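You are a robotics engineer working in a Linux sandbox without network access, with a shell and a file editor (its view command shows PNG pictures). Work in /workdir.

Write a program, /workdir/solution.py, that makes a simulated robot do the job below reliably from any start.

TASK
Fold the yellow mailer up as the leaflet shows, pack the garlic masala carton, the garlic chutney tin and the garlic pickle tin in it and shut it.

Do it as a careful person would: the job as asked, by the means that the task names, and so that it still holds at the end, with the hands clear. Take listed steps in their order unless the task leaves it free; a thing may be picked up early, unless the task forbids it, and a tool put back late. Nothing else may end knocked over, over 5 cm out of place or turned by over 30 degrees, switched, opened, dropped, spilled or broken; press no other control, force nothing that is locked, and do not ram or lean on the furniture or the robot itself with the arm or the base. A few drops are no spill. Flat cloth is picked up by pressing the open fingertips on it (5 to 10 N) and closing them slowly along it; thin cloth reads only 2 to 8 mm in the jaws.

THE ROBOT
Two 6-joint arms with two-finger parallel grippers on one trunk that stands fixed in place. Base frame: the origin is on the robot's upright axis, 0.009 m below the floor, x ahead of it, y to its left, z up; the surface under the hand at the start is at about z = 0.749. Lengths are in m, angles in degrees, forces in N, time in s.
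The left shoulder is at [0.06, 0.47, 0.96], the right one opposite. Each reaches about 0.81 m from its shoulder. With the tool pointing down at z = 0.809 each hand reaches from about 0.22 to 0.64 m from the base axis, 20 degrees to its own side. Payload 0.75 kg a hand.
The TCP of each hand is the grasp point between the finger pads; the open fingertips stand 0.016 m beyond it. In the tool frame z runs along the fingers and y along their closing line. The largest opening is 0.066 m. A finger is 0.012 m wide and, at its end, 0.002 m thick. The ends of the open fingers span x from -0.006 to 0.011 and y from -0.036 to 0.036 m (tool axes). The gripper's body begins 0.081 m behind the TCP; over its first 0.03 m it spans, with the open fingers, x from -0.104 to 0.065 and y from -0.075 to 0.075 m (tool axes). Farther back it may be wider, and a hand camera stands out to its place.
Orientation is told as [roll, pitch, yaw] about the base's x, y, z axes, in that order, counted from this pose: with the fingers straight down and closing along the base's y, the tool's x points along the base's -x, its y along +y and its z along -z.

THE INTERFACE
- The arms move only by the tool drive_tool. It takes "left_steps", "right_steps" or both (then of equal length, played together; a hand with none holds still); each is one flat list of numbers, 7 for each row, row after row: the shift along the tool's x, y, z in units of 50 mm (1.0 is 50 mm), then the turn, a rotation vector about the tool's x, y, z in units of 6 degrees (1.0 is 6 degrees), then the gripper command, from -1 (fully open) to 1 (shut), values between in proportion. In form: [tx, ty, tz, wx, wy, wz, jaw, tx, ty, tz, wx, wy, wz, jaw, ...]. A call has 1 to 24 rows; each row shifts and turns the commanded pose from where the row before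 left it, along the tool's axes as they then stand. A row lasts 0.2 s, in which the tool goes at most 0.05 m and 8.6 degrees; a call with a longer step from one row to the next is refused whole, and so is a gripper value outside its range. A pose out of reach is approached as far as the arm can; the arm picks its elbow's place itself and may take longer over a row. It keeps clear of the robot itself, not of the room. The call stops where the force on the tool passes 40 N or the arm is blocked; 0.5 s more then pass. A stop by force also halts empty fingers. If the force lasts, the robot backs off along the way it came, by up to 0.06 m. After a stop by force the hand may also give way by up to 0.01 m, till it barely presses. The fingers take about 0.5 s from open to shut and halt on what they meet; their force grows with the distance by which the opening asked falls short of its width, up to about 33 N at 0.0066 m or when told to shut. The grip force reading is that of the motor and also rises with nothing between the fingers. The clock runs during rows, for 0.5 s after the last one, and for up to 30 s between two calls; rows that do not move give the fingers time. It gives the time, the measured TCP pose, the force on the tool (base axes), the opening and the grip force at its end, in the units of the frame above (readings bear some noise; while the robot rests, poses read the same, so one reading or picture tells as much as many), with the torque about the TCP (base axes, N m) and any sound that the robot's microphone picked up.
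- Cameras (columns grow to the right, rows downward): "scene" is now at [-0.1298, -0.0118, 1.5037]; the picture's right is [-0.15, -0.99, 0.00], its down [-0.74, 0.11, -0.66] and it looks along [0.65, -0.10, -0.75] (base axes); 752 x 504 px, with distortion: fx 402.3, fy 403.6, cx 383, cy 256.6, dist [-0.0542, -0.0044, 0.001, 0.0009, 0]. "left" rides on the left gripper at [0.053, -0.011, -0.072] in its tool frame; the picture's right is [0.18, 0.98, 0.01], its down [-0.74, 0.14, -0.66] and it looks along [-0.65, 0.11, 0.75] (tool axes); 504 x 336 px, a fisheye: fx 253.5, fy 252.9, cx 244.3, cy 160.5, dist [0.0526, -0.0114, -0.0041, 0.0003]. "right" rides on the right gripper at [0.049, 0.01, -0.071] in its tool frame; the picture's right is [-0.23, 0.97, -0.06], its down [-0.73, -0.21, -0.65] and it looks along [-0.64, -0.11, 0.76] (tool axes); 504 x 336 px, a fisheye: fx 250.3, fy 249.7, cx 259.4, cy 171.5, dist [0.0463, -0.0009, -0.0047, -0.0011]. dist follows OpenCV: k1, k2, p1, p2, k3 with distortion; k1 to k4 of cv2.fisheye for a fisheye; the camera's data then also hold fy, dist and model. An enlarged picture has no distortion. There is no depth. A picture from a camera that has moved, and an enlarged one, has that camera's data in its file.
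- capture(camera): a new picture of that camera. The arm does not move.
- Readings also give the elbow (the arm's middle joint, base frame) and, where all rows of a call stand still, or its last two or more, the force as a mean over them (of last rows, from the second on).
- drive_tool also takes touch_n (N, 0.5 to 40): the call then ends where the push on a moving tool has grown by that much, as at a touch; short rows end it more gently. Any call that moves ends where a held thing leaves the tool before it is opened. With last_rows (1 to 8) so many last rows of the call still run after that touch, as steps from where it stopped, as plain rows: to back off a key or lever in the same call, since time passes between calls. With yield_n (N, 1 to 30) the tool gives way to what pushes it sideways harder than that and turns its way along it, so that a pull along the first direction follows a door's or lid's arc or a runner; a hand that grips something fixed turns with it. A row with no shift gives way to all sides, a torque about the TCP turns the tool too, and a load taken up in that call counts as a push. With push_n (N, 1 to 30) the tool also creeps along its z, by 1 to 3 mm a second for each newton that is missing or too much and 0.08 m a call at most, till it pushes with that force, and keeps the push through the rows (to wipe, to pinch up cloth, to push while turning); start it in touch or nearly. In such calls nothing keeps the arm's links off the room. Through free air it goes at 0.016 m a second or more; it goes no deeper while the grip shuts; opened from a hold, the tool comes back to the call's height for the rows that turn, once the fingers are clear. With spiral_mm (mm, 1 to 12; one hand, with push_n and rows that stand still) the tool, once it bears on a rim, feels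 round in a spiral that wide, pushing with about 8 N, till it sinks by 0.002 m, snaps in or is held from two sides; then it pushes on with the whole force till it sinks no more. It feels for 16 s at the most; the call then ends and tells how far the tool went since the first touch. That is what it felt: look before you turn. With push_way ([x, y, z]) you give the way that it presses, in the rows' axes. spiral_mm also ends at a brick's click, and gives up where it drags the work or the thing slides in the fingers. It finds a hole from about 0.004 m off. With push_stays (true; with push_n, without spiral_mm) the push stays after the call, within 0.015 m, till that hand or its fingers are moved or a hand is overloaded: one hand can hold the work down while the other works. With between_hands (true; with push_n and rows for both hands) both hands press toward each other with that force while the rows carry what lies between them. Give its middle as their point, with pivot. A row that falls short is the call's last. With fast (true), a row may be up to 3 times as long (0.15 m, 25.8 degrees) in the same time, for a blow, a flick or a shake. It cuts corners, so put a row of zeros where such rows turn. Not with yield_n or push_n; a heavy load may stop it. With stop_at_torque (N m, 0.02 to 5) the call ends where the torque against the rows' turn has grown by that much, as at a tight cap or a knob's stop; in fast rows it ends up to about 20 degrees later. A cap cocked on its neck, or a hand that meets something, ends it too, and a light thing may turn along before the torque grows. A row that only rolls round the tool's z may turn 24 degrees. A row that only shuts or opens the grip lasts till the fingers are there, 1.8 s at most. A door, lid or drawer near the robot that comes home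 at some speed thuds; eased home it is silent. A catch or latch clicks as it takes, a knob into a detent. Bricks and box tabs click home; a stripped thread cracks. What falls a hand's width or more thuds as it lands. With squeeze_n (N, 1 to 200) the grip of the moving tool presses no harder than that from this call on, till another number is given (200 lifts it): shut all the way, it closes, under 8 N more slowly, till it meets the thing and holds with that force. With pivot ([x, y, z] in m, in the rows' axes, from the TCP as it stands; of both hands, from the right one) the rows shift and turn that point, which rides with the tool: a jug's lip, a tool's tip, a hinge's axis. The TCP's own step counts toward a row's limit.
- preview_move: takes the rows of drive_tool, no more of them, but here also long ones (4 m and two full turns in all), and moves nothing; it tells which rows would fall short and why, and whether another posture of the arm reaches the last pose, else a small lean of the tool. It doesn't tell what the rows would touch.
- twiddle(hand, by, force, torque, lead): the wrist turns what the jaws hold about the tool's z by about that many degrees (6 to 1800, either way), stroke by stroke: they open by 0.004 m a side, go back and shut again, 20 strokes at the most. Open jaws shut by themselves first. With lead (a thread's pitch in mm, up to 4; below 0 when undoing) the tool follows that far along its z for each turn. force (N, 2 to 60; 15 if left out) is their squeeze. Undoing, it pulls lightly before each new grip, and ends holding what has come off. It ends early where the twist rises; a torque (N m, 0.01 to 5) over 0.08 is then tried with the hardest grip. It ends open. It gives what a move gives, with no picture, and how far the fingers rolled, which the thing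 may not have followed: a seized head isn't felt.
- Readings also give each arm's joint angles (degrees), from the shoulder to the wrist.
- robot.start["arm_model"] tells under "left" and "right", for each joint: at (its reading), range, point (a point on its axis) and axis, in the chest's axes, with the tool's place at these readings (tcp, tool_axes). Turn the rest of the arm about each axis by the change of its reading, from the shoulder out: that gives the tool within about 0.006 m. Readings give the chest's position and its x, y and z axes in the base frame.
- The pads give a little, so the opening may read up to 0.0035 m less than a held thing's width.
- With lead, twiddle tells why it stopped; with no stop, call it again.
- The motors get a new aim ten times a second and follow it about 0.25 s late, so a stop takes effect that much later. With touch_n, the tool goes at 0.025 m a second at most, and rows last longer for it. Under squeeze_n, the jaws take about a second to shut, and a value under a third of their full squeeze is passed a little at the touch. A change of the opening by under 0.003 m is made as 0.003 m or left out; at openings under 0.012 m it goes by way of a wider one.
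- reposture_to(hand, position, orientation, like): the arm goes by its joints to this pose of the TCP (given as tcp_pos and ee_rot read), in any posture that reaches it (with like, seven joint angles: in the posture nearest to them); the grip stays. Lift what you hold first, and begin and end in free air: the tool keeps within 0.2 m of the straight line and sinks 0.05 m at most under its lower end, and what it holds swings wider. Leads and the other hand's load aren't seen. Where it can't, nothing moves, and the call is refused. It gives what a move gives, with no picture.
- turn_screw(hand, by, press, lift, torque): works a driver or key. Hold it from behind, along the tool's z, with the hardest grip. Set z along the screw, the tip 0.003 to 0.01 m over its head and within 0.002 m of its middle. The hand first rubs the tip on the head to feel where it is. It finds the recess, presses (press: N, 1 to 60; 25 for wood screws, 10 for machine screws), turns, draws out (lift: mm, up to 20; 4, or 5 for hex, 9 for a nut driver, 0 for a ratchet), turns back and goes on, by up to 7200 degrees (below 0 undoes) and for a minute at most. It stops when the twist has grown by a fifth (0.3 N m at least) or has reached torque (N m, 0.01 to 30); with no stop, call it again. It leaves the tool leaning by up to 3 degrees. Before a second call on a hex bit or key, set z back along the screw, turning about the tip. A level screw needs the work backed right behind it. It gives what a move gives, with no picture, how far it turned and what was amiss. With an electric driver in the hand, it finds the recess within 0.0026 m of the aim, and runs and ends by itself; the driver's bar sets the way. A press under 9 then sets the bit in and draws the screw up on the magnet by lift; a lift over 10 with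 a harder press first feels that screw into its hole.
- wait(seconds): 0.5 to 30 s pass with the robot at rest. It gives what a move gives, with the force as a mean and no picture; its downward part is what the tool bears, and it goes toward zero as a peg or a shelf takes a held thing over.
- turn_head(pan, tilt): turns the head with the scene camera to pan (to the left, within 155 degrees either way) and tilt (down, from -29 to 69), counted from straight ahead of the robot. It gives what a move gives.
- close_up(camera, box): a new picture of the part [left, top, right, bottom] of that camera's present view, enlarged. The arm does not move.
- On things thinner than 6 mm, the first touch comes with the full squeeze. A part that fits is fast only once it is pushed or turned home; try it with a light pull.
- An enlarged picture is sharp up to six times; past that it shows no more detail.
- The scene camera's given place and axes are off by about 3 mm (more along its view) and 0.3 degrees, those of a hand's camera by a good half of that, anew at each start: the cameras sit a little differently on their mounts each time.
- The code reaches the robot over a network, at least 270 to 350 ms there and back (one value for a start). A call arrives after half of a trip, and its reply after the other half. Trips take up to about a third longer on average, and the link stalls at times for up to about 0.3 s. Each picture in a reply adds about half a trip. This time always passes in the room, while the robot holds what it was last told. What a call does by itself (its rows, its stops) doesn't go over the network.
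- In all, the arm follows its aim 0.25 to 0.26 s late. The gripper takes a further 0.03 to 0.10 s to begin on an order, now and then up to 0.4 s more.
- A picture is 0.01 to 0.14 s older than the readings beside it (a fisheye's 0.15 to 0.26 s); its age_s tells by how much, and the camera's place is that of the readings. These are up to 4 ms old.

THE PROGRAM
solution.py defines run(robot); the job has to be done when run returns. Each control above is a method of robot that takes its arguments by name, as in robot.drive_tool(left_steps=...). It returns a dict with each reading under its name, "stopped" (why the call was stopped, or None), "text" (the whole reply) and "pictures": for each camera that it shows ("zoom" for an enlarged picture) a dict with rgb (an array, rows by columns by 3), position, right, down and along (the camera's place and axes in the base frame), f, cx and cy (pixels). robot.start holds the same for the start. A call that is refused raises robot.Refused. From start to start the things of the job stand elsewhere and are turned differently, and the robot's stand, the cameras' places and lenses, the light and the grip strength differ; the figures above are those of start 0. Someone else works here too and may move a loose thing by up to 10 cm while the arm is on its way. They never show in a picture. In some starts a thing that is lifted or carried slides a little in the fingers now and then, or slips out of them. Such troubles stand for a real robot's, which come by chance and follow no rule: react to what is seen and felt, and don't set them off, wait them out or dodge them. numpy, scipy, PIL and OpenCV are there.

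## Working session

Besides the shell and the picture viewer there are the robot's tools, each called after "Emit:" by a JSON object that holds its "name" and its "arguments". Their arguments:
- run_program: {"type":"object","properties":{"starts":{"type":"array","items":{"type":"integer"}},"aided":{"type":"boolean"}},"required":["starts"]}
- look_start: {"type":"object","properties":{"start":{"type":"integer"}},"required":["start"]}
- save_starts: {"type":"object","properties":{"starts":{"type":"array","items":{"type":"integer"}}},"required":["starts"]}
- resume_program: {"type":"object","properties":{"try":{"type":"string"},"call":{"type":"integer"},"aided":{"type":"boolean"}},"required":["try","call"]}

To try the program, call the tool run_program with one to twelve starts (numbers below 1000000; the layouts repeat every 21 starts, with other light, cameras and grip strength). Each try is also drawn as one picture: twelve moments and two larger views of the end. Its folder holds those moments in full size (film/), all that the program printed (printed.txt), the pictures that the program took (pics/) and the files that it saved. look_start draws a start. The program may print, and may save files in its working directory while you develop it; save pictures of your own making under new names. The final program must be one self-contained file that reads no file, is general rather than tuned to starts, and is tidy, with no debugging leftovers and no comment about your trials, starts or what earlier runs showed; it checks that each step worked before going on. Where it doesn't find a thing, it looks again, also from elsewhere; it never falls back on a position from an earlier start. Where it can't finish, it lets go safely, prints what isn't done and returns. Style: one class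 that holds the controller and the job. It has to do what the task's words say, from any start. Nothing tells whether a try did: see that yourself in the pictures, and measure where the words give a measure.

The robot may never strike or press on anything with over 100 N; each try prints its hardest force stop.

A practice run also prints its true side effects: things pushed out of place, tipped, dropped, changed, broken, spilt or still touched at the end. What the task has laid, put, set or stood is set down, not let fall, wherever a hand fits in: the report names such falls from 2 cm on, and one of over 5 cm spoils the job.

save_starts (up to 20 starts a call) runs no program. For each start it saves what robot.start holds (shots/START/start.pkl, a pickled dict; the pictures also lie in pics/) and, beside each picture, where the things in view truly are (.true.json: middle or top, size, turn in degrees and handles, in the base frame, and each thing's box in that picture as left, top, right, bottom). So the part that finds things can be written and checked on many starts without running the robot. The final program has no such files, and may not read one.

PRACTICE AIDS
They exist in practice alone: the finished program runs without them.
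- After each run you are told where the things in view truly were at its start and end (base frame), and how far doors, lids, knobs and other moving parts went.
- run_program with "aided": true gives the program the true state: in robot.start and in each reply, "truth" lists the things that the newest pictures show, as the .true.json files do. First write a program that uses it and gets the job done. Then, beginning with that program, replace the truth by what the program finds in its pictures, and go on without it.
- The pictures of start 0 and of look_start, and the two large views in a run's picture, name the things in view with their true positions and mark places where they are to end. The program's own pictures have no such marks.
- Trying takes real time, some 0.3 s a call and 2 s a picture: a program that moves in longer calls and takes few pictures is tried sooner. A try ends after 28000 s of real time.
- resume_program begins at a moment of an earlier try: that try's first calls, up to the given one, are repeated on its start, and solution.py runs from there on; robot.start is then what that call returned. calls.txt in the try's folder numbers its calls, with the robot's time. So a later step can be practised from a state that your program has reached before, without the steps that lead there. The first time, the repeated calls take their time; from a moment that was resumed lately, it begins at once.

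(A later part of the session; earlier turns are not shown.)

```bash
cd /workdir && cat tools/build.py tools/debug.py tools/lg.sh tools/ed.py tools/dry.py tools/dryall.sh tools/rp.py tools/last.sh
```

```text
"""build.py [final] | [cheat] [snap] [trace=a,b] [until=N] [from=RUN:MARK]"""
import sys,glob,pickle,zlib,base64
A=dict((a.split('=')+[1])[:2] for a in sys.argv[1:])
s=''.join(open(f).read().rstrip('\n')+'\n\n' for f in sorted(glob.glob('/workdir/src/?_*.py'))).rstrip('\n')+'\n'
if 'final' not in A:
    st=None
    if 'from' in A:
        r,m=A['from'].split(':'); f=glob.glob(f'/workdir/runs/{r}*/state_{m}.pkl'); assert len(f)==1,f; b=open(f[0],'rb').read(); st=base64.b64encode(zlib.compress(b)); print('resume',f[0].split('/')[-2],'call',pickle.loads(b)['n'])
    s+=f"\nCHEAT={'cheat' in A}; SNAP={'snap' in A}; TRACE={A['trace'].split(',') if 'trace' in A else []}; UNTIL={A.get('until',99)}; STATE={st}\n"+open('/workdir/tools/debug.py').read()
compile(s,'s','exec'); open('/workdir/solution.py','w').write(s)


# ======================= debug layer =======================
import pickle, time, traceback, sys, zlib, base64
np.set_printoptions(precision=1, suppress=True, linewidth=220)
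TN={'back wall':'back','front wall':'front','lid':'lid','tuck flap':'flap','back ear':'back_ear','front ear':'front_ear','lid wing':'wing','outer wall':'outer','wall top':'top','inner wall':'inner'}
SH=['_','b','f','l','k','Lw','Rw','Lbe','Rbe','Lfe','Rfe','Lo','Ro','Lt','Rt','Li','Ri']
LOG=open('log.txt','w',buffering=1)
class Counted:
    def __init__(s,r,n): s.r=r; s.n=n; s.start=r.start; s.Refused=r.Refused; s.last=r.start; s.t=0
    def __getattr__(s,k):
        def f(**kw):
            s.last=o=getattr(s.r,k)(**kw); s.n+=1; s.t=o.get('clock',s.t)
            if o.get('stopped') or o.get('heard') or any(w in o['text'] for w in('out of reach','held thing')):
                print(f'{s.n}   !!',where(),o.get('stopped'),o.get('heard'),'' if o.get('heard') else o['text'].split('\n')[0][:150],file=LOG)
            return o
        return f
def where():
    f=sys._getframe(1); o=[]
    while f:
        if f.f_code.co_qualname.startswith('MailerJob.') and f.f_code.co_name not in('run','move','play','send','swing','zoom','picture'): o.append(f'{f.f_code.co_name}:{f.f_lineno-f.f_code.co_firstlineno}')
        f=f.f_back
    return '.'.join(o[::-1])
def truth_of(T):
    F=np.full(len(PARTS),np.nan); M=None; G={}
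    for t in T or []:
        n=t['name']
        if n=='yellow mailer': M=np.r_[np.array(t['centre'])*1e3,(t['yaw']+270)%360-180,t.get('tilt',0)]
        elif n.startswith('garlic'): G[n[7:]]=np.r_[np.array(t['centre'])*1e3,t['yaw'],t.get('tilt',0)]
        elif n.startswith('yellow mailer') and 'now' in t: F[part(TN[n[14:].replace('left ','').replace('right ','')],-1 if 'right' in n else 1)]=t['now']
    return M,F,G
class Debug(MailerJob):
    def log(s,*a): print(s.robot.n,f'{s.robot.t:.0f}s',*a,file=LOG)
    def state(s):
        d={k:v for k,v in s.__dict__.items() if k not in('robot','map','points','outward','owner','cut')}; d['n']=s.robot.n
        d['reply']={k:v for k,v in s.reply.items() if k not in('pictures','arm_model','truth')}
        if s.scene: d['scene']={k:v for k,v in s.scene.items() if k not in('rgb','yellow')}
        return d
    def picture(s,camera,box=None):
        v=super().picture(camera,box)
        with open('views.pkl','ab') as f: pickle.dump(dict(state=s.state(),cam=camera if box is None else 'zoom',where=where(),view={k:x for k,x in v.items() if k not in('rgb','yellow')},truth=s.robot.last.get('truth')),f)
        return v
    def align(s,*a):
        o=super().align(*a); s.met=o[2]; return o
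    def versus(s):
        M,F,G=truth_of(s.robot.last.get('truth')); est=np.r_[s.mailer[:3,3],heading(s.mailer)]
        return f'M{est}'+(f' err{est-M[:4]}'+(f' TILT{M[4]}' if M[4]>1 else '') if M is not None else '')+' '+' '.join(f'{n}{a:.0f}'+('' if np.isnan(b) or abs(a-b)<1.5 else f'({b:.0f}{"!!"*int(abs(a-b)>6)})') for n,a,b in zip(SH,s.folds,F) if abs(a)>2.5 or abs(b)>2.5)
    def look(s,h=LEFT,height=0,**u):
        s.args=(h,height,u)
        try: o=super().look(h,height,**u)
        except RuntimeError:
            s.log('LOOK FAILED',where(),f'met{s.met:.2f}',s.versus())
            if not CHEAT or height: raise
            o=True
        else: s.log('look',where(),o,f'met{s.met:.2f}',s.versus())
        if CHEAT:
            M,F,G=truth_of(s.robot.last.get('truth')); bad=abs(s.folds-F)>6; s.folds[bad]=F[bad]
            if M is not None and norm(M[:2]-s.mailer[:2,3])>18: s.mailer=pose([*M[:2],s.mailer[2,3]],rot('z',M[3])); s.log('CHEAT pose')
        return o
    def spot(s,name,*a):
        o=super().spot(name,*a); G=truth_of(s.robot.last.get('truth'))[2].get(name)
        s.log('spot',where(),name,o and np.r_[s.goods[name][:2,3],heading(s.goods[name])].round(),'true',G); return o
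    def sighting(s,h,*a):
        o=super().sighting(h,*a); s.log('sight',h,f'met{s.met:.2f}',o and difference(s.camera(h,o['joints'],np.eye(4)),o['tool'])); return o
    def calibrate(s,h): super().calibrate(h); s.log('errors',h,s.errors[h].ravel())
    def pinch(s,h,name,*a,**k):
        o=super().pinch(h,name,*a,**k); s.log('pinch',h,name,o,f'{s.width(h):.1f}'); return o
    def play(s,plan,**k):
        o=super().play(plan,**k); w=where()
        if any(t in w for t in TRACE):
            if SNAP: s.zoom(30)
            s.log('   >',w,*[f'{h[0]} w{s.width(h):.1f} off{(apply(s.tool(h,s.joints(h)),TIP)-s.tips(h)[:3,3])@s.mailer[:3,:3]}' for h in plan[0]],s.versus() if SNAP else '')
        return o
    def survey(s):
        if STATE:
            s.__dict__.update(pickle.loads(zlib.decompress(base64.b64decode(STATE)))); s.robot.n=s.n; s.scene['yellow']=np.zeros((504,752))
        else:
            s.done=0; s.order=None; super().survey(); s.log('table',heading(s.table),s.table[:3,3],'leaflet',s.leaflet is not None and (s.leaflet[:2,3],heading(s.leaflet))); s.mark()
    def mark(s): pickle.dump(s.state(),open(f'state_{s.done}.pkl','wb')); s.log('MARK',s.done)
    def steps(s):
        s.order=s.order or [(n,f.__name__,*a) for n,f,*a in super().steps()]
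        def do(n,f,*a): s.log('STEP',n); getattr(s,f)(*a); s.done+=1; s.mark()
        return [(str(k+1),do,*st) for k,st in enumerate(s.order) if s.done<=k<UNTIL]
def run(robot):
    try: Debug(Counted(robot,0)).run()
    except Exception: traceback.print_exc(file=LOG); print(traceback.format_exc()[-500:])
# lg.sh run start [grep]  -> compact log
sed -E 's/array//g; s/np.float64//g; s/\. / /g; s/\.([],])/\1/g; s/ +/ /g; s/\(the readings are from after the stop\)//; s/; the commanded pose.*//; s/stopped in row [0-9]+ //; s/the force on the tool passed its limit at//; s/make_room:[0-9]+\.//; s/\[ /[/g' /workdir/runs/$1_start$2/log.txt | grep -E "${3:-.}" | cut -c1-${W:-200}
import re
def sub(f,a,b,n=1):
    p=f'/workdir/src/{f}.py' if '/' not in f else f; s=open(p).read(); assert s.count(a)>=1 and (n==0 or s.count(a)==n),(f,a,s.count(a)); open(p,'w').write(s.replace(a,b))
def meth(f,name,new):
    """replace a method (up to the next def/decorator/section)"""
    p=f'/workdir/src/{f}.py'; s=open(p).read(); m=re.search(rf'^    def {name}\(.*?(?=^    def |^    @|^    # ---|^def |\Z)',s,re.S|re.M); assert m,name
    open(p,'w').write(s[:m.start()]+(new.strip('\n')+'\n\n' if new.strip() else '')+s[m.end():])
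"""dry.py starts [step filter]: dry run of the job on saved layouts, with clearance checks."""
import sys,pickle,inspect,time
exec(compile(''.join(open(f'/workdir/src/{n}.py').read() for n in('a_head','b_arm','c_eyes','d_goods','e_fold')),'job','exec'))
np.set_printoptions(precision=0,suppress=True,linewidth=200)
LAY=pickle.load(open('/workdir/tools/layouts.pkl','rb'))
def box(x,y,z,d=16): return np.array(np.meshgrid(*[np.linspace(a,b,int((b-a)/d)+2) for a,b in(x,y,z)])).reshape(3,-1).T
BODY=dict(rail=np.vstack([box((-22,26),(-45,45),(-105,-74)),box((-14,16),(-75,75),(-105,-74))]),cam=box((40,62),(-20,20),(-83,-61)),d405=box((-108,-60),(-23,23),(-130,-88)),motor=box((-32,32),(-32,32),(-225,-110),32))
def fingers(g): return np.array([[x,s*(g/2+y),16-d] for d in np.linspace(22,72,5) for x in(-3-d*.38,8+d*.24) for y in(d*.09,min(1.5+d*.46,28)) for s in(1,-1)])
POLY=[]
for n,sd in PARTS:
    p=np.array(PANELS[n][3],float)*[1,sd]
    if PANELS[n][2]!=90: p=np.vstack([p,p*[1,-1]])
    p=cv2.convexHull(np.float32(p))[:,0]; e=np.roll(p,-1,0)-p; m=unit(e[:,::-1]*[1,-1]); m*=np.sign(((p-p.mean(0))*m).sum(1))[:,None]; POLY.append((m,(p*m).sum(1)))
class Dry(MailerJob):
    t=0; W={}; mid=None; Refused=KeyError
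    def __init__(s,i):
        s.start=pickle.load(open(f'/workdir/shots/{i}/start.pkl','rb')); s.live=False; super().__init__(s); s.live=True; s.L=LAY[i]; s.true=dict(s.L['goods']); s.held={}; s.W={}
    def joints(s,h): return s.want[h] if s.live else super().joints(h)
    def width(s,h): return s.true[s.held[h][0]][1][0] if h in s.held else s.gap[h] or 8.5
    def has_card(s,h): return True
    def reposture_to(s,**k): s.t+=3; return s.reply
    def wait(s,t): s.t+=t
    def picture(s,*a): s.t+=1
    def send(s,rows,still,o):
        n=max(map(len,rows.values()))+still; s.t+=n*.2+np.ceil(n/24); s.clicks+=2; return True
    def find_blank(s): s.__dict__.update({k:v for k,v in s.L.items() if k!='goods'})
    def find_table(s): pass
    def find_leaflet(s):
        if s.leaflet is None or abs(heading(s.leaflet))>40: s.leaflet=pose(s.mailer[:3,3],s.table[:3,:3])@pose([370,0,0])
    def sighting(s,*a): s.t+=2; return 1
    def fit_errors(s,h,S): s.W['~'+h[0]]=len(S)
    def spot(s,n,*a): s.goods[n]=s.true[n][0]; s.cur=n; return True
    def look(s,h=LEFT,height=0,**u):
        s.t+=2
        if inspect.stack(0)[1].function=='lift_edge': s.expect(h,**{k:29 for k in u})
        return True
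    def rake(s,h,n):
        p=s.true[n][0]; s.true[n]=(pose(-70*unit((p[:3,3]-SHOULDER[h])*[1,1,0]))@p,s.true[n][1]); s.W['RAKE '+n]=0; super().rake(h,n)
    def put_down(s,h):
        n,G=s.held.pop(h); p=s.tips(h)@G; p[2,3]=s.true[n][0][2,3]; s.true[n]=(p,s.true[n][1]); s.gap[h]=s.true[n][1][0]; super().put_down(h)
        if s.folds[1]==0: s.W[f'{n[0]}->{p[:2,3]}']=0
    def turn(s,h,mailer=None,hold=0,**g):
        f=s.folds.copy()
        for k,v in g.items(): f[part(k,SIDE[h])]=v
        s.mid=(s.mailer if mailer is None else mailer,f); super().turn(h,mailer,hold,**g); s.mid=None
    def play(s,plan,**o):
        if o.get('squeeze_n')==12: h=list(plan[0])[0]; s.held[h]=s.cur,inv(s.tips(h))@s.true[s.cur][0]
        st=[f.function for f in inspect.stack(0) if f.filename=='job' and f.function not in('move','swing','run')]; tag='.'.join(st[::-1][:3])
        def w(k,v,lim):
            if v<lim: s.W[tag+' '+k]=min(s.W.get(tag+' '+k,1e9),round(float(v)))
        for i,row in enumerate(plan):
            f=(i+1)/len(plan); M,F=(blend(s.mailer,s.mid[0],f),s.folds+(s.mid[1]-s.folds)*f) if s.mid else (s.mailer,s.folds); P={}; B=inv(s.shape(M,F)[0]) if CARD else []
            for h in SIDE:
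                q,g=row[h][:2] if h in row else (s.want[h],s.gap[h]); g=s.width(h) if h in s.held else g; T=s.tool(h,q); parts={k:apply(T,p) for k,p in {**BODY,'fing':fingers(g)}.items()}; P[h]=p=np.vstack(list(parts.values())); n=h[0]+' '
                if h in row:
                    w(n+'j2',70-q[1],3); w(n+'j3',q[2],20); w(n+'j5',min(126-q[4],q[4]+105),4); w(n+'roll',175-max(abs(q[3]),abs(q[5])),6)
                    if abs(q[3])>1: w(n+'sing',abs(q[4]),12)
                    w(n+'deck',np.maximum(p[:,0]-178,p[:,2]-833).min(),8); c,r=s.balls(h,q,g); w(n+'armdeck',((c[-9:,::2]-DECK).max(1)-30).min(),8)
                    if s.leaflet is not None: x,y,z=apply(inv(s.leaflet),p).T; w(n+'leaflet',np.maximum(.25*z-x,abs(y)-230).min(),10)
                elif not s.mid: continue
                for k,p in parts.items():
                    if k!='fing': w(n+k+' table',p[:,2].min()-M[2,3]+1.5,6)
                    if 'take' not in tag and 'pack' not in tag and 'clear' not in tag:
                        for nm,(G,sz) in s.true.items(): w(n+k+' '+nm[:4],(abs(apply(inv(G),p))-[sz[1]/2,sz[0]/2,26]).max(1).min(),6)
                    if (k=='fing' and ('turn' in st or 'release' in st or 'pinch' in st)) or st[0] in('shut_lid','roll_side','relocate') and k=='fing' or 'shut_lid' in st and s.gap[LEFT]: continue
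                    for (name,sd),b,(m,d) in zip(PARTS,B,POLY):
                        u=apply(b,p); w(f'{n}{k}-{"_lr"[sd]}{name}',np.maximum((u[:,:2]@m.T-d).max(1),abs(u[:,2])-1.5).min(),-1 if k=='fing' else 3)
            w('hands',norm(P[LEFT][::3,None]-P[RIGHT][::3],axis=2).min(),25)
        return super().play(plan,**o)
CARD='card' in sys.argv
for i in eval(sys.argv[1]):
    d=Dry(i); d.run(); G={}
    for k,v in d.W.items(): G.setdefault(k.split(' ')[0],[]).append(' '.join(k.split(' ')[1:])+f' {v}')
    print(i,f'{d.t:.0f}s',d.work_place(LEFT,345,0,0)[:2,3],' | '.join(k+' '+','.join(v) for k,v in G.items()),flush=True)
export OMP_NUM_THREADS=1; cd /workdir
python tools/dry.py "range(10)" > /tmp/d0.txt & python tools/dry.py "range(10,20)" > /tmp/d1.txt; wait
cat /tmp/d0.txt /tmp/d1.txt | sed -E 's/ \| (fold_ears.turn|crease_side.turn|roll_side|roll_side.leave) hands [0-9]*//g; s/ \| shut_lid(.cup)? r j3 11//g; s/~[lr]  8 \| //g; s/\] 0/]/g; s/\. +/ /g' | cut -c1-400
"""replay helpers"""
import sys,pickle,glob,os,re
exec(compile(''.join(open(f).read() for f in sorted(glob.glob('/workdir/src/?_*.py'))),'job','exec'))
_d=open('/workdir/tools/debug.py').read(); exec(_d[_d.index('TN='):_d.index('LOG=')]); exec(_d[_d.index('def truth_of'):_d.index('class Debug')])
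np.set_printoptions(precision=1,suppress=True,linewidth=200)
def views(run):
    out=[]; d=glob.glob(f'/workdir/runs/{run}')[0]
    with open(d+'/views.pkl','rb') as f:
        while f.peek(1): v=pickle.load(f); v['n']=v['state']['n']; out.append(v)
    F=[f for n,f in sorted((int(os.path.basename(f).split('_')[0]),f) for f in glob.glob(d+'/pics/*.png'))][-len(out):]
    for v,f in zip(out,F): v['file']=f; assert v['cam'] in f
    return out
class Fake:
    start=pickle.load(open('/workdir/shots/0/start.pkl','rb'))
    def capture(s,camera): return s.out
    def close_up(s,camera,box): return s.out
J=MailerJob(Fake())
def load(v,j=J):
    import copy
    j.__dict__.update(copy.deepcopy(v['state'])); w={k:x for k,x in v['view'].items() if k not in('pose','mount','arms')}; w['rgb']=cv2.imread(v['file'])[...,::-1].copy(); j.robot.out={'pictures':{v['cam']:w},**v['state']['reply']}
    if j.scene: j.scene['yellow']=np.zeros((504,752))
    return j.picture('scene',1) if v['cam']=='zoom' else j.picture(v['cam'])
def draw(view,place,folds,k=1,j=J):
    im=cv2.resize(view['rgb'][...,::-1],None,fx=k,fy=k)
    for p in j.outline(view,place,folds)[1]: cv2.circle(im,tuple(np.int32((p+.5)*k)),1,(0,0,255),-1)
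    return im
def grid(ims,cols,f='/workdir/v/a.png',w=None):
    H,W=ims[0].shape[:2]
    if w: H,W=H*w//W,w
    ims=[cv2.resize(i,(W,H),interpolation=cv2.INTER_AREA) for i in ims]; ims+=[ims[0]*0]*(-len(ims)%cols); cv2.imwrite(f,np.vstack([np.hstack(ims[i:i+cols]) for i in range(0,len(ims),cols)]))
#!/bin/bash
# last.sh first count [cols] [width]: montage of zoom pictures of the newest run
d=$(ls -d /workdir/runs/* | tail -1)
python /workdir/tools/mont.py /workdir/v/a.png ${3:-2} ${4:-560} $(ls $d/pics/*_${5:-zoom}.png | sort -V | tail -n +$1 | head -$2)
```

```bash
cd /workdir
W=170 bash tools/lg.sh 051 14 'lift_edge|hold|!!|STEP' | head -70; ls exp
```

```text
61 94s STEP setting the goods aside
96 167s STEP raising the back wall
98 172s look raise_wall:11.hold:11 True met0.99 M[275.6 26.2 732 30.4] err[-2.4 3.2 -0 -0.6] 
102 179s look raise_wall:11.hold:15 True met1.00 M[275.6 26.2 732 30.4] err[-2.4 3.2 -0 -0.6] 
104 190s > raise_wall:13.lift_edge:8.go:14 l w0.0 off[-0.7 -1.1 0.1] 
105 192s > raise_wall:13.lift_edge:9 l w0.0 off[-0.1 -2.2 -0.2] 
106 192s > raise_wall:13.lift_edge:10 l w0.0 off[-0.6 -2.2 1.1] 
107 194s > raise_wall:13.lift_edge:11 l w0.0 off[-0.4 -0.8 2.6] 
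108 196s > raise_wall:13.lift_edge:13 l w0.0 off[0 5.7 1.2] 
109 198s > raise_wall:13.lift_edge:14 l w0.0 off[1.8 -3.9 0.8] 
110 202s > raise_wall:13.lift_edge:15 l w0.0 off[2.2 -2.9 -1 ] 
111 205s > raise_wall:13.lift_edge:18 l w0.0 off[2.8 2.8 -2.1] 
112 205s look raise_wall:13.lift_edge:19 True met1.00 M[277.9 28.5 732 28.5] err[-2.1 2.5 -0 -0.5] 
113 207s > raise_wall:13.lift_edge:8.go:14 l w0.0 off[1 2.5 -0.5] 
114 209s > raise_wall:13.lift_edge:9 l w0.0 off[2.8 1.9 -1.3] 
115 210s > raise_wall:13.lift_edge:10 l w0.0 off[1.1 0.2 -0.2] 
116 211s > raise_wall:13.lift_edge:11 l w0.0 off[0.2 -1.6 3.3] 
117 213s > raise_wall:13.lift_edge:13 l w0.0 off[0.5 5.2 1.5] 
118 215s > raise_wall:13.lift_edge:14 l w0.0 off[-0 -2.7 -1.4] 
119 220s > raise_wall:13.lift_edge:15 l w0.0 off[-0.4 -3.5 0.8] 
120 222s > raise_wall:13.lift_edge:18 l w0.0 off[-0.2 1.5 -2.3] 
121 222s look raise_wall:13.lift_edge:19 True met1.00 M[280.9 30.7 732 26.5] err[-2.1 2.7 -0 -0.5] 
122 224s > raise_wall:13.lift_edge:8.go:14 l w0.0 off[-1.8 1.2 -0.9] 
123 226s > raise_wall:13.lift_edge:9 l w0.0 off[-0.9 0.4 -0 ] 
124 227s > raise_wall:13.lift_edge:10 l w0.0 off[-0.4 -0.3 1.1] 
125 228s > raise_wall:13.lift_edge:11 l w0.0 off[-0.7 -1.3 1.8] 
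126 !! raise_wall:13.lift_edge:13 (left hand):  40 N 
126 230s > raise_wall:13.lift_edge:13 l w0.0 off[0 0 0] 
127 233s > raise_wall:13.lift_edge:14 l w0.0 off[-1.6 -6.5 1 ] 
128 238s > raise_wall:13.lift_edge:15 l w0.0 off[-1 -3.4 -0.6] 
129 240s > raise_wall:13.lift_edge:18 l w0.0 off[-1.2 1.5 -1.8] 
130 240s look raise_wall:13.lift_edge:19 True met1.00 M[281.8 31.9 732 25.7] err[-2.2 2.9 -0 -0.3] 
131 242s > raise_wall:13.lift_edge:8.go:14 l w0.0 off[-2.1 1.7 -1.4] 
132 244s > raise_wall:13.lift_edge:9 l w0.0 off[-1.8 1.5 -1.9] 
133 245s > raise_wall:13.lift_edge:10 l w0.0 off[-0.7 0.1 -1 ] 
134 246s > raise_wall:13.lift_edge:11 l w0.0 off[-1.1 -1.5 3.6] 
135 248s > raise_wall:13.lift_edge:13 l w0.0 off[-1.1 5.2 1.5] 
136 250s > raise_wall:13.lift_edge:14 l w0.0 off[0.6 -4.4 1.5] 
137 255s > raise_wall:13.lift_edge:15 l w0.0 off[0.9 -1.9 1.3] 
138 258s > raise_wall:13.lift_edge:18 l w0.0 off[1.4 0.6 -1.2] 
139 258s look raise_wall:13.lift_edge:19 True met1.00 M[284.5 33.1 732 24.2] err[-1.5 3.1 -0 0.2] 
140 259s > raise_wall:13.lift_edge:8.go:14 l w0.0 off[-1.5 -0.8 0.5] 
141 261s > raise_wall:13.lift_edge:9 l w0.0 off[0.9 -0.6 0.9] 
142 262s > raise_wall:13.lift_edge:10 l w0.0 off[-0.4 -0.3 0.5] 
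143 263s > raise_wall:13.lift_edge:11 l w0.0 off[0.5 -2.4 0.8] 
144 265s > raise_wall:13.lift_edge:13 l w0.0 off[1 3.3 1.4] 
145 267s > raise_wall:13.lift_edge:14 l w0.0 off[-0.7 -6 1.8] 
146 272s > raise_wall:13.lift_edge:15 l w0.0 off[-0.4 -2.8 -0.4] 
147 275s > raise_wall:13.lift_edge:18 l w0.0 off[-0.2 2.4 -2.2] 
148 275s look raise_wall:13.lift_edge:19 True met1.00 M[287.4 34.4 732 22.3] err[-1.6 3.4 -0 0.3] 
149 276s > raise_wall:13.lift_edge:8.go:14 l w0.0 off[0.7 2.6 -0.9] 
150 278s > raise_wall:13.lift_edge:9 l w0.0 off[0.3 0.4 -0.7] 
151 279s > raise_wall:13.lift_edge:10 l w0.0 off[-0.3 0.1 0.3] 
152 281s > raise_wall:13.lift_edge:11 l w0.0 off[0.5 -0.9 4.5] 
153 282s > raise_wall:13.lift_edge:13 l w0.0 off[0.2 -6.5 3.1] 
154 284s > raise_wall:13.lift_edge:14 l w0.0 off[0.3 -9.7 3 ] 
155 289s > raise_wall:13.lift_edge:15 l w0.0 off[-0.4 -3.2 1.2] 
156 292s > raise_wall:13.lift_edge:18 l w0.0 off[1.3 1.7 -1.3] 
157 292s look raise_wall:13.lift_edge:19 True met0.99 M[289.3 27.3 732 22 ] err[-1.7 3.3 -0 0 ] 
base.py
e1.py
e10.py
e11.py
e12.py
e13.py
e14.py
e15.py
e16.py
e17.py
e18.py
e19.py
e2.py
e3.py
e4.py
e5.py
e6.py
e7.py
e8.py
e9.py
lib0.py
lib1.py
lib2.py
lib3.py
```

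```bash
cd /workdir && cat exp/e8.py | head -60; sed -n 1,60p exp/base.py; ls runs/026*; tail -40 runs/026*/printed.txt | cut -c1-200
```

```text
def wallpt(b,h,sx,a,y=82,g=None,n=-2,r=45):
    f=lambda *v:np.interp(a,(0,20,50,90,140),v)
    M=b.M@pose([sx*61.5,0,1],rot('y',-sx*a))
    psi=f(0,5,20,35,38) if sx>0 else f(0,0,25,50,50)
    return b.at(h,[sx*r,y,n],f(57,60,70,86,90),90-sx*psi,gap=66 if g is None else g,finger=1,M=M)
def raise_wall(b,h,sx):
    edge_lift(b,h,sx*90,151,56)
    P=lambda *a,**k:wallpt(b,h,sx,*a,**k)
    b.move({h:[P(0,165,n=35,r=35),P(0,160,n=4,r=35)]},free=True); b.move({h:P(0,108,n=3,r=40)},step=8); b.rep('in',1,[h])
    b.move({h:P(18,105)},step=4); b.rep('in2',0,[h])
    b.move({h:P(20,80)},step=5); b.rep('in3',1,[h])
    b.move({h:[P(35,80),P(50,80),P(75,80)]},step=8); b.wait(3); b.rep('75',1,[h])
    b.move({h:[P(50,80),P(30,80),P(30,170)]},step=12); b.rep('out',1,[])
def walls(b):
    hold(b,L,(0,30),gap=40); raise_wall(b,R,-1); raise_wall(b,R,1)
def over(b,h,sx):
    def P(a,y=80,r=47):
        f=lambda *v:np.interp(a,(30,90,140),v)
        return b.at(h,[sx*(61.5+r*cs(a)+4*sn(a)),y,r*sn(a)-4*cs(a)],f(50,45,30),f(75,60,70) if sx>0 else f(95,115,110))
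    b.move({h:[P(25,170),P(25,160)]},free=True); b.move({h:P(25)},step=10); b.rep('in',1,[h])
    b.move({h:[P(a) for a in(45,65,90)]},step=8); b.rep('90',1,[h])
    b.move({h:[P(a) for a in(105,120,138)]},step=8); b.rep('138',1,[h]); b.wait(12)
    b.move({h:[P(a) for a in(120,100,80,60)]+[P(60,175)]},step=12); b.rep('out',1,[])
def overs(b):
    hold(b,L,(0,190),tilt=30,gap=60,via=[b.at(L,[0,100,40],35,spin=-90,gap=40)]); over(b,R,-1); over(b,R,1)
STEPS=[prep,walls,overs]
DRY=False
def shift(b,h,name,to,tilt=0):
    t=b.T[name]; p=np.array(t['centre'])*1e3; I=np.eye(4); m=[1,SIDE[h],1]
    at=lambda p,z,g:b.at(h,[p[0],p[1]*SIDE[h],740+z],spin=-30,gap=g,M=I)
    b.move({h:at(p,90,66)},step=40,free=True); b.move({h:at(p,35,66)},free=True); b.move({h:at(p,4,66)},step=10); b.move({h:at(p,4,0)},still=4,squeeze_n=12)
    b.move({h:[at(p,50,0),at(to,50,0),at(to,10,0),at(to,4,0)]}); b.move({h:at(to,4,66)},still=2); b.move({h:at(to,90,66)})
def drag(b,goal):
    both=lambda z,F=(0,0,0),M=None:{h:b.at(h,[30,80,z],30,spin=-90,F=F,M=M) for h in SIDE}
    b.move(both(70),free=True)
    for k in range(3):
        D=np.linalg.inv(b.M)@goal
        if np.linalg.norm(D[:3,3])<6 and abs(rv(D[:3,:3])[2])<1.5: break
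        b.move(both(15),free=True); b.move(both(3),step=4); b.move(both(3,(0,0,-2)))
        b.move(both(3,(0,0,-2),goal),step=6);  b.move({h:b.up(h,17) for h in SIDE},step=6)
        b.sync()
        if DRY: b.M=goal
        print('drag',b.M[:2,3],rv(b.M[:3,:3])[2].round())
def prep(b):
    b.sync(); shift(b,R,'garlic chutney tin',[400,-450]); drag(b,pose([380,0,741.3]))
def other(h): return L if h==R else R
def hold(b,h,p=(0,70),N=10,tilt=40,spin=-90,gap=60):
    at=lambda z,F=0:b.at(h,[*p,z],tilt,spin=spin,gap=gap,F=(0,0,-F))
    b.move({h:[b.up(h,25),at(30),at(15)]},free=True); b.move({h:[at(4),at(4,N)]},step=4)
def loc(b,h): return ((np.linalg.inv(b.M)@b.tip(h))[:3,3]-(np.linalg.inv(b.M)@b.tip(h,b.want[h]))[:3,3])*[1,SIDE[h],1]
def W(b,h): return f"w{b.last[h+'_gripper_width']*1e3:.1f} f{b.last[h+'_grasp_force']}"
def touch(b,h,at,z):
    b.move({h:at(z+4)},free=True); b.move({h:at(z+1)},free=True); was=z+1+loc(b,h)[2]
    for z in np.arange(z-1,z-14,-1.5):
        b.move({h:at(z)}); now=z+loc(b,h)[2]
        if (was-now<.6 and now-z>1.2) or DRY: break
        was=now
    return now
def A(b,n): return ([t['now'] for t in b.last['truth'] if t['name']=='yellow mailer '+n]+[np.nan])[0]
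def hold(b,h,p=(0,70),N=7,tilt=40,spin=-90,gap=50,az=90,via=[]):
    at=lambda z,F=0:b.at(h,[*p,z],tilt,az,spin=spin,gap=gap,F=(0,0,-F))
    b.move({h:[b.up(h,25)]+via+[at(30)]},free=True); z0=1.5+(5.5 if spin else 2)*sn(tilt); b.move({h:at(z0+6)},free=True); b.move({h:[at(z0),at(z0,N)]},step=3); b.sync()
def edge_lift(b,h,x,y,r,top=45,N=2.7):
    at=lambda y,z,F=(0,0,0),t=7:b.at(h,[x,y+2,z],t,F=F)
    b.move({h:[at(y+5,40),at(y+5,20)]},free=True); b.move({h:at(y+4,5)},free=True); b.move({h:at(y+4,-3.5)},step=3); z0=-3.5+loc(b,h)[2]
    F=(0,-N,0)
    b.move({h:[at(y,z0-1.5,F),at(y,z0+4,F)]},step=1); b.rep(f'push z0 {z0:.1f}',0,[h])
    b.move({h:[at(y-r+r*cs(a),r*sn(a)+z0,F) for a in np.linspace(0,top,6)[1:]]},step=3); b.rep(' up',0,[h])
    b.move({h:at(y+10,r*sn(top))},step=10); b.rep(' off',0,[])
def flap(b,h,c,az,spin):
    u=np.array([cs(az),sn(az),0]); Z=np.array([0,0,1.])
    def at(a,r,n=0,dz=0,N=0,tilt=7,du=0):
        return b.at(h,np.array([*c,0])+u*(r*cs(a)+n*sn(a)+du)+Z*(r*sn(a)-n*cs(a)+dz),tilt,az,spin,F=-N*u)
    return at
def lift(b,h,c,az,r,spin=0,top=50,N=2.7):
    at=flap(b,h,c,az,spin)
    b.move({h:[at(0,r+7,dz=50),at(0,r+7,dz=20)]},free=True); b.move({h:at(0,r+6,dz=5)},free=True); b.move({h:at(0,r+6,dz=-3.5)},step=3); z0=-3.5+loc(b,h)[2]
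    b.move({h:[at(0,r+2,dz=z0-1.5,N=N),at(0,r+2,dz=z0+4,N=N)]},step=1); b.rep(f'push z0 {z0:.1f}',0,[h])
    b.move({h:[at(a,r,du=2,dz=z0,N=N*np.interp(a,(0,20,60),(1,1,.6))) for a in np.linspace(0,top,6)[1:]]},step=3); b.rep(' up',0,[h])
    return at
calls.txt
film
film.png
pics
printed.txt
solution.py
state_lifts.pkl
right back ear t4 s-90 g0 N1.8 z0 0.5 e-0.0 |1.9 -6,-12 E-0.0 |5.4 -5,-13 E-0.0 |7.6 -6,-12 E-0.0 -> -0.0
right back ear t12 s0 g66 N1.8 z0 -1.5 e0.0 |0.9 1,1 E0.9 |1.3 1,1 E1.4 |5.7 3,0 E5.5 |10.5 4,-0 E9.6 -> 0.0
right back ear t15 s0 g0 N1.8 z0 -0.5 e0.0 |1.6 1,-2 E2.5 |3.9 0,-2 E4.3 |6.6 1,-1 E6.9 |9.7 0,-2 E10.2 -> 0.0
right back ear t0 s0 g0 N3 z0 -1.2 e0.0 |2.4 3,-3 E3.1 |3.5 3,-3 E4.1 |7.2 3,-3 E7.5 |11.9 4,-3 E12.2 -> 0.0
right back ear t0 s-90 g0 N3 z0 -1.9 e0.0 |0.1 -1,-4 E0.1 |3.9 0,-4 E3.8 |7.3 0,-4 E6.6 |12.7 -12,-20 E0.3 -> 0.3
right back ear t10 s0 g0 N2.5 z0 -1.7 e0.3 |0.9 -2,-4 E1.0 |3.0 -1,-5 E3.0 |5.8 -1,-4 E5.9 |9.8 -1,-4 E9.6 |15.4 -1,-4 E15.0 |21.3 -1,-4 E20.8 |28.2 -2,-4 E27.2 |35.8 -2,-4 E35.0 -> 14.0
right front ear t4 s-90 g0 N1.8 z0 -0.6 e0.0 |1.3 0,-2 E0.5 |4.6 1,-3 E0.8 |7.3 1,-3 E0.8 -> 0.8
right front ear t12 s0 g66 N1.8 z0 -0.6 e0.8 |1.3 1,-2 E0.8 |2.1 1,-2 E1.4 |5.4 1,-2 E4.6 |8.8 1,-1 E7.8 -> -0.0
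right front ear t15 s0 g0 N1.8 z0 -0.8 e-0.0 |1.9 -4,-3 E1.6 |3.3 -4,-3 E2.9 |5.6 -3,-2 E5.1 |11.6 -2,-4 E0.2 -> 0.2
right front ear t0 s0 g0 N3 z0 -1.2 e0.2 |0.8 -0,-2 E0.4 |2.9 -0,-2 E2.2 |5.6 -0,-2 E5.1 |8.9 -1,-2 E7.7 -> -0.0
right front ear t0 s-90 g0 N3 z0 -0.9 e-0.0 |0.8 -2,-3 E0.7 |2.6 -2,-3 E2.6 |7.2 -3,-5 E1.0 -> 1.0
right front ear t10 s0 g0 N2.5 z0 -1.0 e1.0 |1.7 -0,-3 E2.1 |4.0 -0,-3 E4.1 |7.2 -0,-3 E7.0 |12.1 0,-3 E11.8 |16.0 -0,-3 E15.6 |22.4 0,-3 E21.9 |27.8 0,-2 E27.0 |35.5 -0,-3 E35.8 -> 14.8
right inner wall t10 s0 g0 N2 z0 -1.1 e-0.0 |1.6 -0,-4 E0.0 |4.0 -1,-4 E0.4 |7.4 -1,-4 E2.0 -> 2.2
#153 le[ 2.4 1.2 -0.5] re[-0.5 0.2 0.3] M[3 3 0] y-1 rbe14 rfe15 riw1 rwt1
MARK lifts 153
```

```bash
cd /workdir && tail -12 runs/044*/printed.txt | cut -c1-190; echo; tail -9 runs/046*/printed.txt | cut -c1-190; cat exp/e17.py | cut -c1-230 | tail -22; for s in 0 3 8; do bash tools/lg.sh 051 $s 'look roll_side:3[0-9]|click' ; done
```

```text
     [89.6, 83.1, 96.2] [-0.6, 0.5, -5.8] 0.1 [("right joints allow a turn about the tool's z of", [100.0, -240.0])]
ridge5 #291 r[-1 -1 2] w0.0 M[1 -1 0] y0 Lfe84
     [90.4, 83.1, 96.2] [-2.2, -7.0, 14.4] 23.0 [("right joints allow a turn about the tool's z of", [100.0, -240.0])]
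ridge10 #292 r[-1 -1 3] w0.0 M[1 -1 0] y0
     [90.4, 84.7, 94.6] [0.3, -0.7, 20.9] 22.4 [("right joints allow a turn about the tool's z of", [100.0, -240.0])]
ridge15 #293 r[-1 -1 4] w0.0 M[1 -1 0] y0 Ri91 Rt90
     [90.2, 89.8, 90.6] [1.8, 1.1, 26.5] 22.3 [("right joints allow a turn about the tool's z of", [100.0, -240.0])]
ridge20 #294 r[-1 -1 4] w0.0 M[1 -1 0] y0 Ri88 Rt93
     [90.3, 92.9, 87.5] [3.3, 1.9, 31.1] 23.0 [("right joints allow a turn about the tool's z of", [100.0, -240.0])]
off #296 r[-1 0 -1] w0.0 M[1 -2 0] y0
     [89.5, 92.9, 86.4] [1.9, 3.4, -5.9] 22.5 [("right joints allow a turn about the tool's z of", [100.0, -240.0])]
MARK s9 296

shut #345 l[0 -6 4] w19.8 M[1 -2 0] y0 Li77 Lt88
down #346 l[1 -5 10] w17.2 M[1 -2 0] y0 Li89 Lt79
open #349 l[0 -1 3] w26.5 M[1 -2 0] y0 Li100
sync M[ 1 -2 0] y0
  ! ['heard: click, click']
ridge #353 l[0 1 2] w0.0 M[0 0 0] y0 Li93 Lt86
sync M[-4 1 0] y1
end #356 l[-1 -1 1] w0.0 r[1 2 1] w39.8 M[0 0 0] y0
MARK a2 356
    for k in keys:
        b.move({h:[lead(b,h,*(last+(k-last)*f),x=-16,lean=15) for f in (.33,.67,1)]},step=6); last=np.array(k); b.rep(f'{last.round()}',0,[h])
def inside(b,h,N=10):
    at=lambda z,dy=0,F=0:b.at(h,hand([-15,44+dy,z],12,spin=-90),28,(0,0,-F))
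    b.go({h:(at(110,30),1)}); b.move({h:[at(80),at(30)]},free=True); b.move({h:at(11)},free=True); b.move({h:[at(4),at(4,0,N)]},step=3)
def a1(b,h=L):
    g=OTHER[h]; b.move({h:[b.by(h,(-8,0,25)),b.by(h,(-20,120,50))],g:[b.by(g,(-20,90,50))]}); b.sync()
    b.move({g:b.at(g,hand([-20,190,120],10,spin=-90),28)}); b.move({g:b.at(g,hand([-15,75,110],10,spin=-90),28)}); inside(b,g); b.sync()
    b.lift(h,0,165,63,'t',top=76); b.pinch(h,'i',(-5,210),104,1,back=45,t=max(42,b.ang[h]['t'])); b.rep('pinched',0); b.turn(h,dict(o=45,t=30)); b.rep('45',0); b.turn(h,dict(o=92,t=5)); b.rep('90',1); b.wait(10); b.turn(h,dict(o=5
def a2(b,h=L):
    g=OTHER[h]; at=lambda z,N=0:b.at(g,hand([-15,95,z],14,spin=-90),40,(0,0,-N))
    b.move({g:[b.by(g,(0,0,12)),b.by(g,(0,0,85)),at(90)]},free=True); b.move({g:at(76)},free=True); b.move({g:[at(67),at(66,6)]},step=3); b.sync()
    o=b.ang[h]['o']; u=b.ang[h]['t']+b.ang[h]['i']
    T=lead(b,h,o,u,0,-16,15); b.move({h:[up(b,h,T,(0,40,50)),up(b,h,T,(0,25,0))]},free=True)
    stroke(b,h,(o,u,0),((o,u,0),(72,48,1),(84,68,1.5),(88,88,2),(89,105,3),(90,125,3),(90,145,2),(90,168,0)))
    at=lambda z,gap=0,N=0,y=94.7:b.at(h,pose([-16,y,z],rot('y',-15))@hand([0,0,0]),gap,(0,0,-N))
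    b.move({h:at(17)},still=3,squeeze_n=200); b.rep('shut',0,[h]); b.move({h:at(11,0,10)},step=2); b.rep('down',0,[h])
    b.move({h:at(18)},step=3); b.move({h:at(18,26)},still=2); b.rep('open',1,[h])
    if b.ang[h]['t']+b.ang[h]['i']<176 and not DRY: raise SystemExit
    b.set(h,i=90); b.move({h:at(80,26)}); b.sync(); b.move({h:at(80)},free=True); b.move({h:[at(68),at(62.5,0,17)]},step=3); b.rep('ridge',0,[h])
    b.move({k:[b.by(k,(0,0,25)),b.by(k,(-10,120,40))] for k in SIDE}); b.sync(); b.rep('end',1)
STEPS=[a1,a2]
333 !! roll_side:32 None click, click 
339 751s look roll_side:38 True met0.81 M[349.3 1.6 750.4 0.8] err[-0.7 0.6 -0.6 -0.2] b87 f89 Lbe81 Rbe91 Lfe77 Rfe90 Ro89 Rt92(81!!) Ri92(99!!)
384 !! roll_side:25 None click, click 
395 879s look roll_side:38 True met0.75 M[350.5 -2.8 750.4 0.9] err[0.5 1.2 -0.6 -0.1] b90 f89 l-3 Lbe91 Rbe94(90) Lfe90 Rfe88 Lo89 Ro90 Lt90(81!!) Rt79 Li90(98!!) Ri99
323 !! roll_side:25 None click, click 
334 772s look roll_side:38 True met0.83 M[338.7 -2.6 739.8 0.7] err[-4.3 0.4 -1.2 0.7] b87 f90 Lbe91 Rbe80 Lfe90 Rfe75 Lo89 Lt89(81!!) Li90(99!!)
379 !! roll_side:25 None click, click 
390 905s look roll_side:38 True met0.83 M[338 1.2 739.8 0.2] err[-4 0.2 -1.2 0.2] b90 f91 l-3 Lbe92(90) Rbe90 Lfe89 Rfe89 Lo89 Ro89 Lt78(81) Rt90(81!!) Li99 Ri90(98!!)
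323 !! roll_side:25 None click, click 
334 761s look roll_side:38 False met0.83 M[348.3 2.9 734.3 -1.8] err[-2.7 -0.1 1.3 0.2] b87 f90 Lbe90 Rbe80 Lfe90 Rfe70 Lo89 Lt89(81!!) Li90(98!!)
384 !! roll_side:32 None click, click 
390 892s look roll_side:38 True met0.75 M[348 -2.9 734.3 -1.6] err[-2 0.1 1.3 0.4] b90 f89 Lbe91 Rbe91 Lfe89 Rfe90 Lo89 Ro89 Lt78(82) Rt90(80!!) Li98 Ri90(99!!)
```

```bash
cd /workdir && grep -hoE "[LR][ti][0-9]+" runs/04[6789]*/printed.txt | tr '\n' ' ' | cut -c1-900; echo; cat exp/e19.py | cut -c1-260; tail -22 runs/049*/printed.txt | cut -c1-150
```

```text
Li16 Lt60 Li4 Lt28 Li10 Lt36 Li6 Lt45 Lt18 Li3 Lt23 Lt28 Li6 Lt34 Li10 Lt49 Li14 Lt75 Lt95 Li26 Lt99 Li42 Li62 Li77 Lt88 Li89 Lt79 Li100 Li93 Lt86 

def leave(b,g): b.move({g:[b.by(g,(0,0,15)),b.by(g,(-10,110,60))]})
def grab(b,h,x=-40,lean=30):
    T=pose([x,94.7,42],rot('y',-lean))@hand([0,0,0])
    b.go({h:(b.at(h,pose([-20,60,70])@T,34),1)}); b.move({h:b.at(h,pose([-10,0,40])@T,34)},free=True); b.move({h:b.at(h,T,34)}); b.move({h:b.at(h,T)},still=3); b.move({h:b.at(h,T,0,(0,0,-8))})
def ungrab(b,h): b.move({h:b.by(h)}); b.move({h:b.by(h,gap=30)},still=2); b.move({h:[b.by(h,(-15,0,40)),b.by(h,(-10,140,80))]})
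def flap(b,h=R):
    g=OTHER[h]; leave(b,g); b.sync(); grab(b,g); b.sync()
    b.pinch(h,'k',(287,45),48,1,spin=180,gap=30,back=50); b.rep('pinched',0,[h]); b.turn(h,dict(k=60)); b.rep('60',0); b.turn(h,dict(k=100)); b.rep('top',1); b.wait(10)
    b.turn(h,dict(k=56)); b.release(h,gap=24,back=60,then=(0,30,50)); b.sync()
def cup(b,h,l,k,r=42,up=0,N=0,tilt=15,slack=0,lean=None):
    A={**b.ang[h],'l':l,'k':k}; b.set(h,l=l,k=k); q=(frame('k',A)@[244.8+r,0,-1.5,1])[:3]
    lid=A['b']+l-90; lean=lid if lean is None else lean; gap=min(66,(r*sn(k)+1.5-1.5*cs(k)+slack)/cs(lid-lean))
    return b.at(h,pose(q,rot('y',-lean))@hand([gap/2,0,up],tilt,spin=-90),gap,(0,0,-N))
def vee(b,h=R):
    k=b.ang[h]['k']; l=b.ang[h]['l']
    b.go({h:(b.at(h,hand([0,200,240],15,spin=-90),60),1)}); b.move({h:cup(b,h,l,k,46,up=30,slack=20)},free=True); b.move({h:cup(b,h,l,k,46,up=8,slack=20)},free=True)
    for K2,N,sl in((75,1,10),(95,3,5),(115,4,3),(132,3,0),(147,0,0)):
        b.move({h:[cup(b,h,l,k+(K2-k)*f,np.interp(K2,(95,130),(46,42)),N=N,slack=sl) for f in (.33,.67,1)]},step=4); k=K2; b.rep(f'{k}',1,[h])
    b.wait(10); ungrab(b,OTHER[h]); b.sync()
def shut(b,h=R):
    l,k=0,147; b.set(h,b=90)
    for L2,K2,N in((15,147,8),(30,147,8),(45,145,5),(60,135,4),(72,112,4)):
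        b.move({h:[cup(b,h,l+(L2-l)*f,k+(K2-k)*f,N=N,r=np.interp(L2,(45,72),(42,33)),lean=np.interp(l+(L2-l)*f,(0,30,45,72),(0,30,38,36))) for f in (.25,.5,.75,1)]},step=5); l,k=L2,K2; b.rep(f'{l},{k}',1,[h])
def press(b,h=R):
    def at(l,lean,gap,N=3,s=35):
        p=(frame('l',dict(b=90,l=l))@[244.8-s,0,-1.5,1])[:3]; b.set(h,l=l,k=95); return b.at(h,pose(p,rot('y',lean))@hand([-gap/2,0,0],15,spin=-90),gap,(0,0,-N))
    b.move({h:[at(74,-20,48),at(77,0,60)]},step=4,turn=4); b.rep('76',1,[h])
    for l,N in((84,4),(90,6),(91,14)): b.move({h:at(l,0,60,N)},step=3); b.rep(f'{l}',1,[h])
    b.move({h:b.by(h,(0,0,30))},step=2); b.move({h:b.by(h,(0,130,80))}); b.rep('free',1,[h]); b.wait(20); b.rep('later',1,[h])
STEPS=[flap,vee,shut,press]
sync M[1 2 1] y2 k53
MARK flap 431
75 #437 r[3 1 3] w53.8 M[0 0 0] y0 k72
95 #439 r[-1 0 2] w51.0 M[0 0 0] y0 k93
115 #441 r[-3 0 -4] w45.2 M[0 0 0] y0 l6 k122
132 #443 r[-1 0 -1] w33.8 M[0 0 0] y0 l1 k134
147 #445 r[3 1 5] w23.9 M[0 0 0] y0 k147
sync M[0 0 0] y1
MARK vee 450
15,147 #452 r[0 8 -8] w25.2 M[-3 -5 0] y0 b91 l12 k154
30,147 #454 r[-1 7 -7] w25.5 M[-7 -6 0] y0 l29
45,145 #456 r[2 5 0] w25.5 M[-9 -5 0] y0 l40
60,135 #458 r[3 3 0] w30.7 M[-13 -5 0] y0 l56 k149
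72,112 #460 r[2 2 0] w40.0 M[-16 -4 0] y0 l70 k136
MARK shut 460
76 #462 r[5 3 1] w60.3 M[-17 -4 0] y0 k102
84 #464 r[3 3 -1] w60.3 M[-18 -5 0] y0 Lw89 l83 k96
90 #466 r[2 4 -1] w59.8 M[-20 -5 0] y0 l91 k93
91 #468 r[2 4 0] w59.8 M[-20 -5 0] y0
free #471 r[3 0 0] w60.3 M[-21 -8 0] y0
later #473 r[3 1 0] w60.3 M[-21 -8 0] y0
MARK press 473
```

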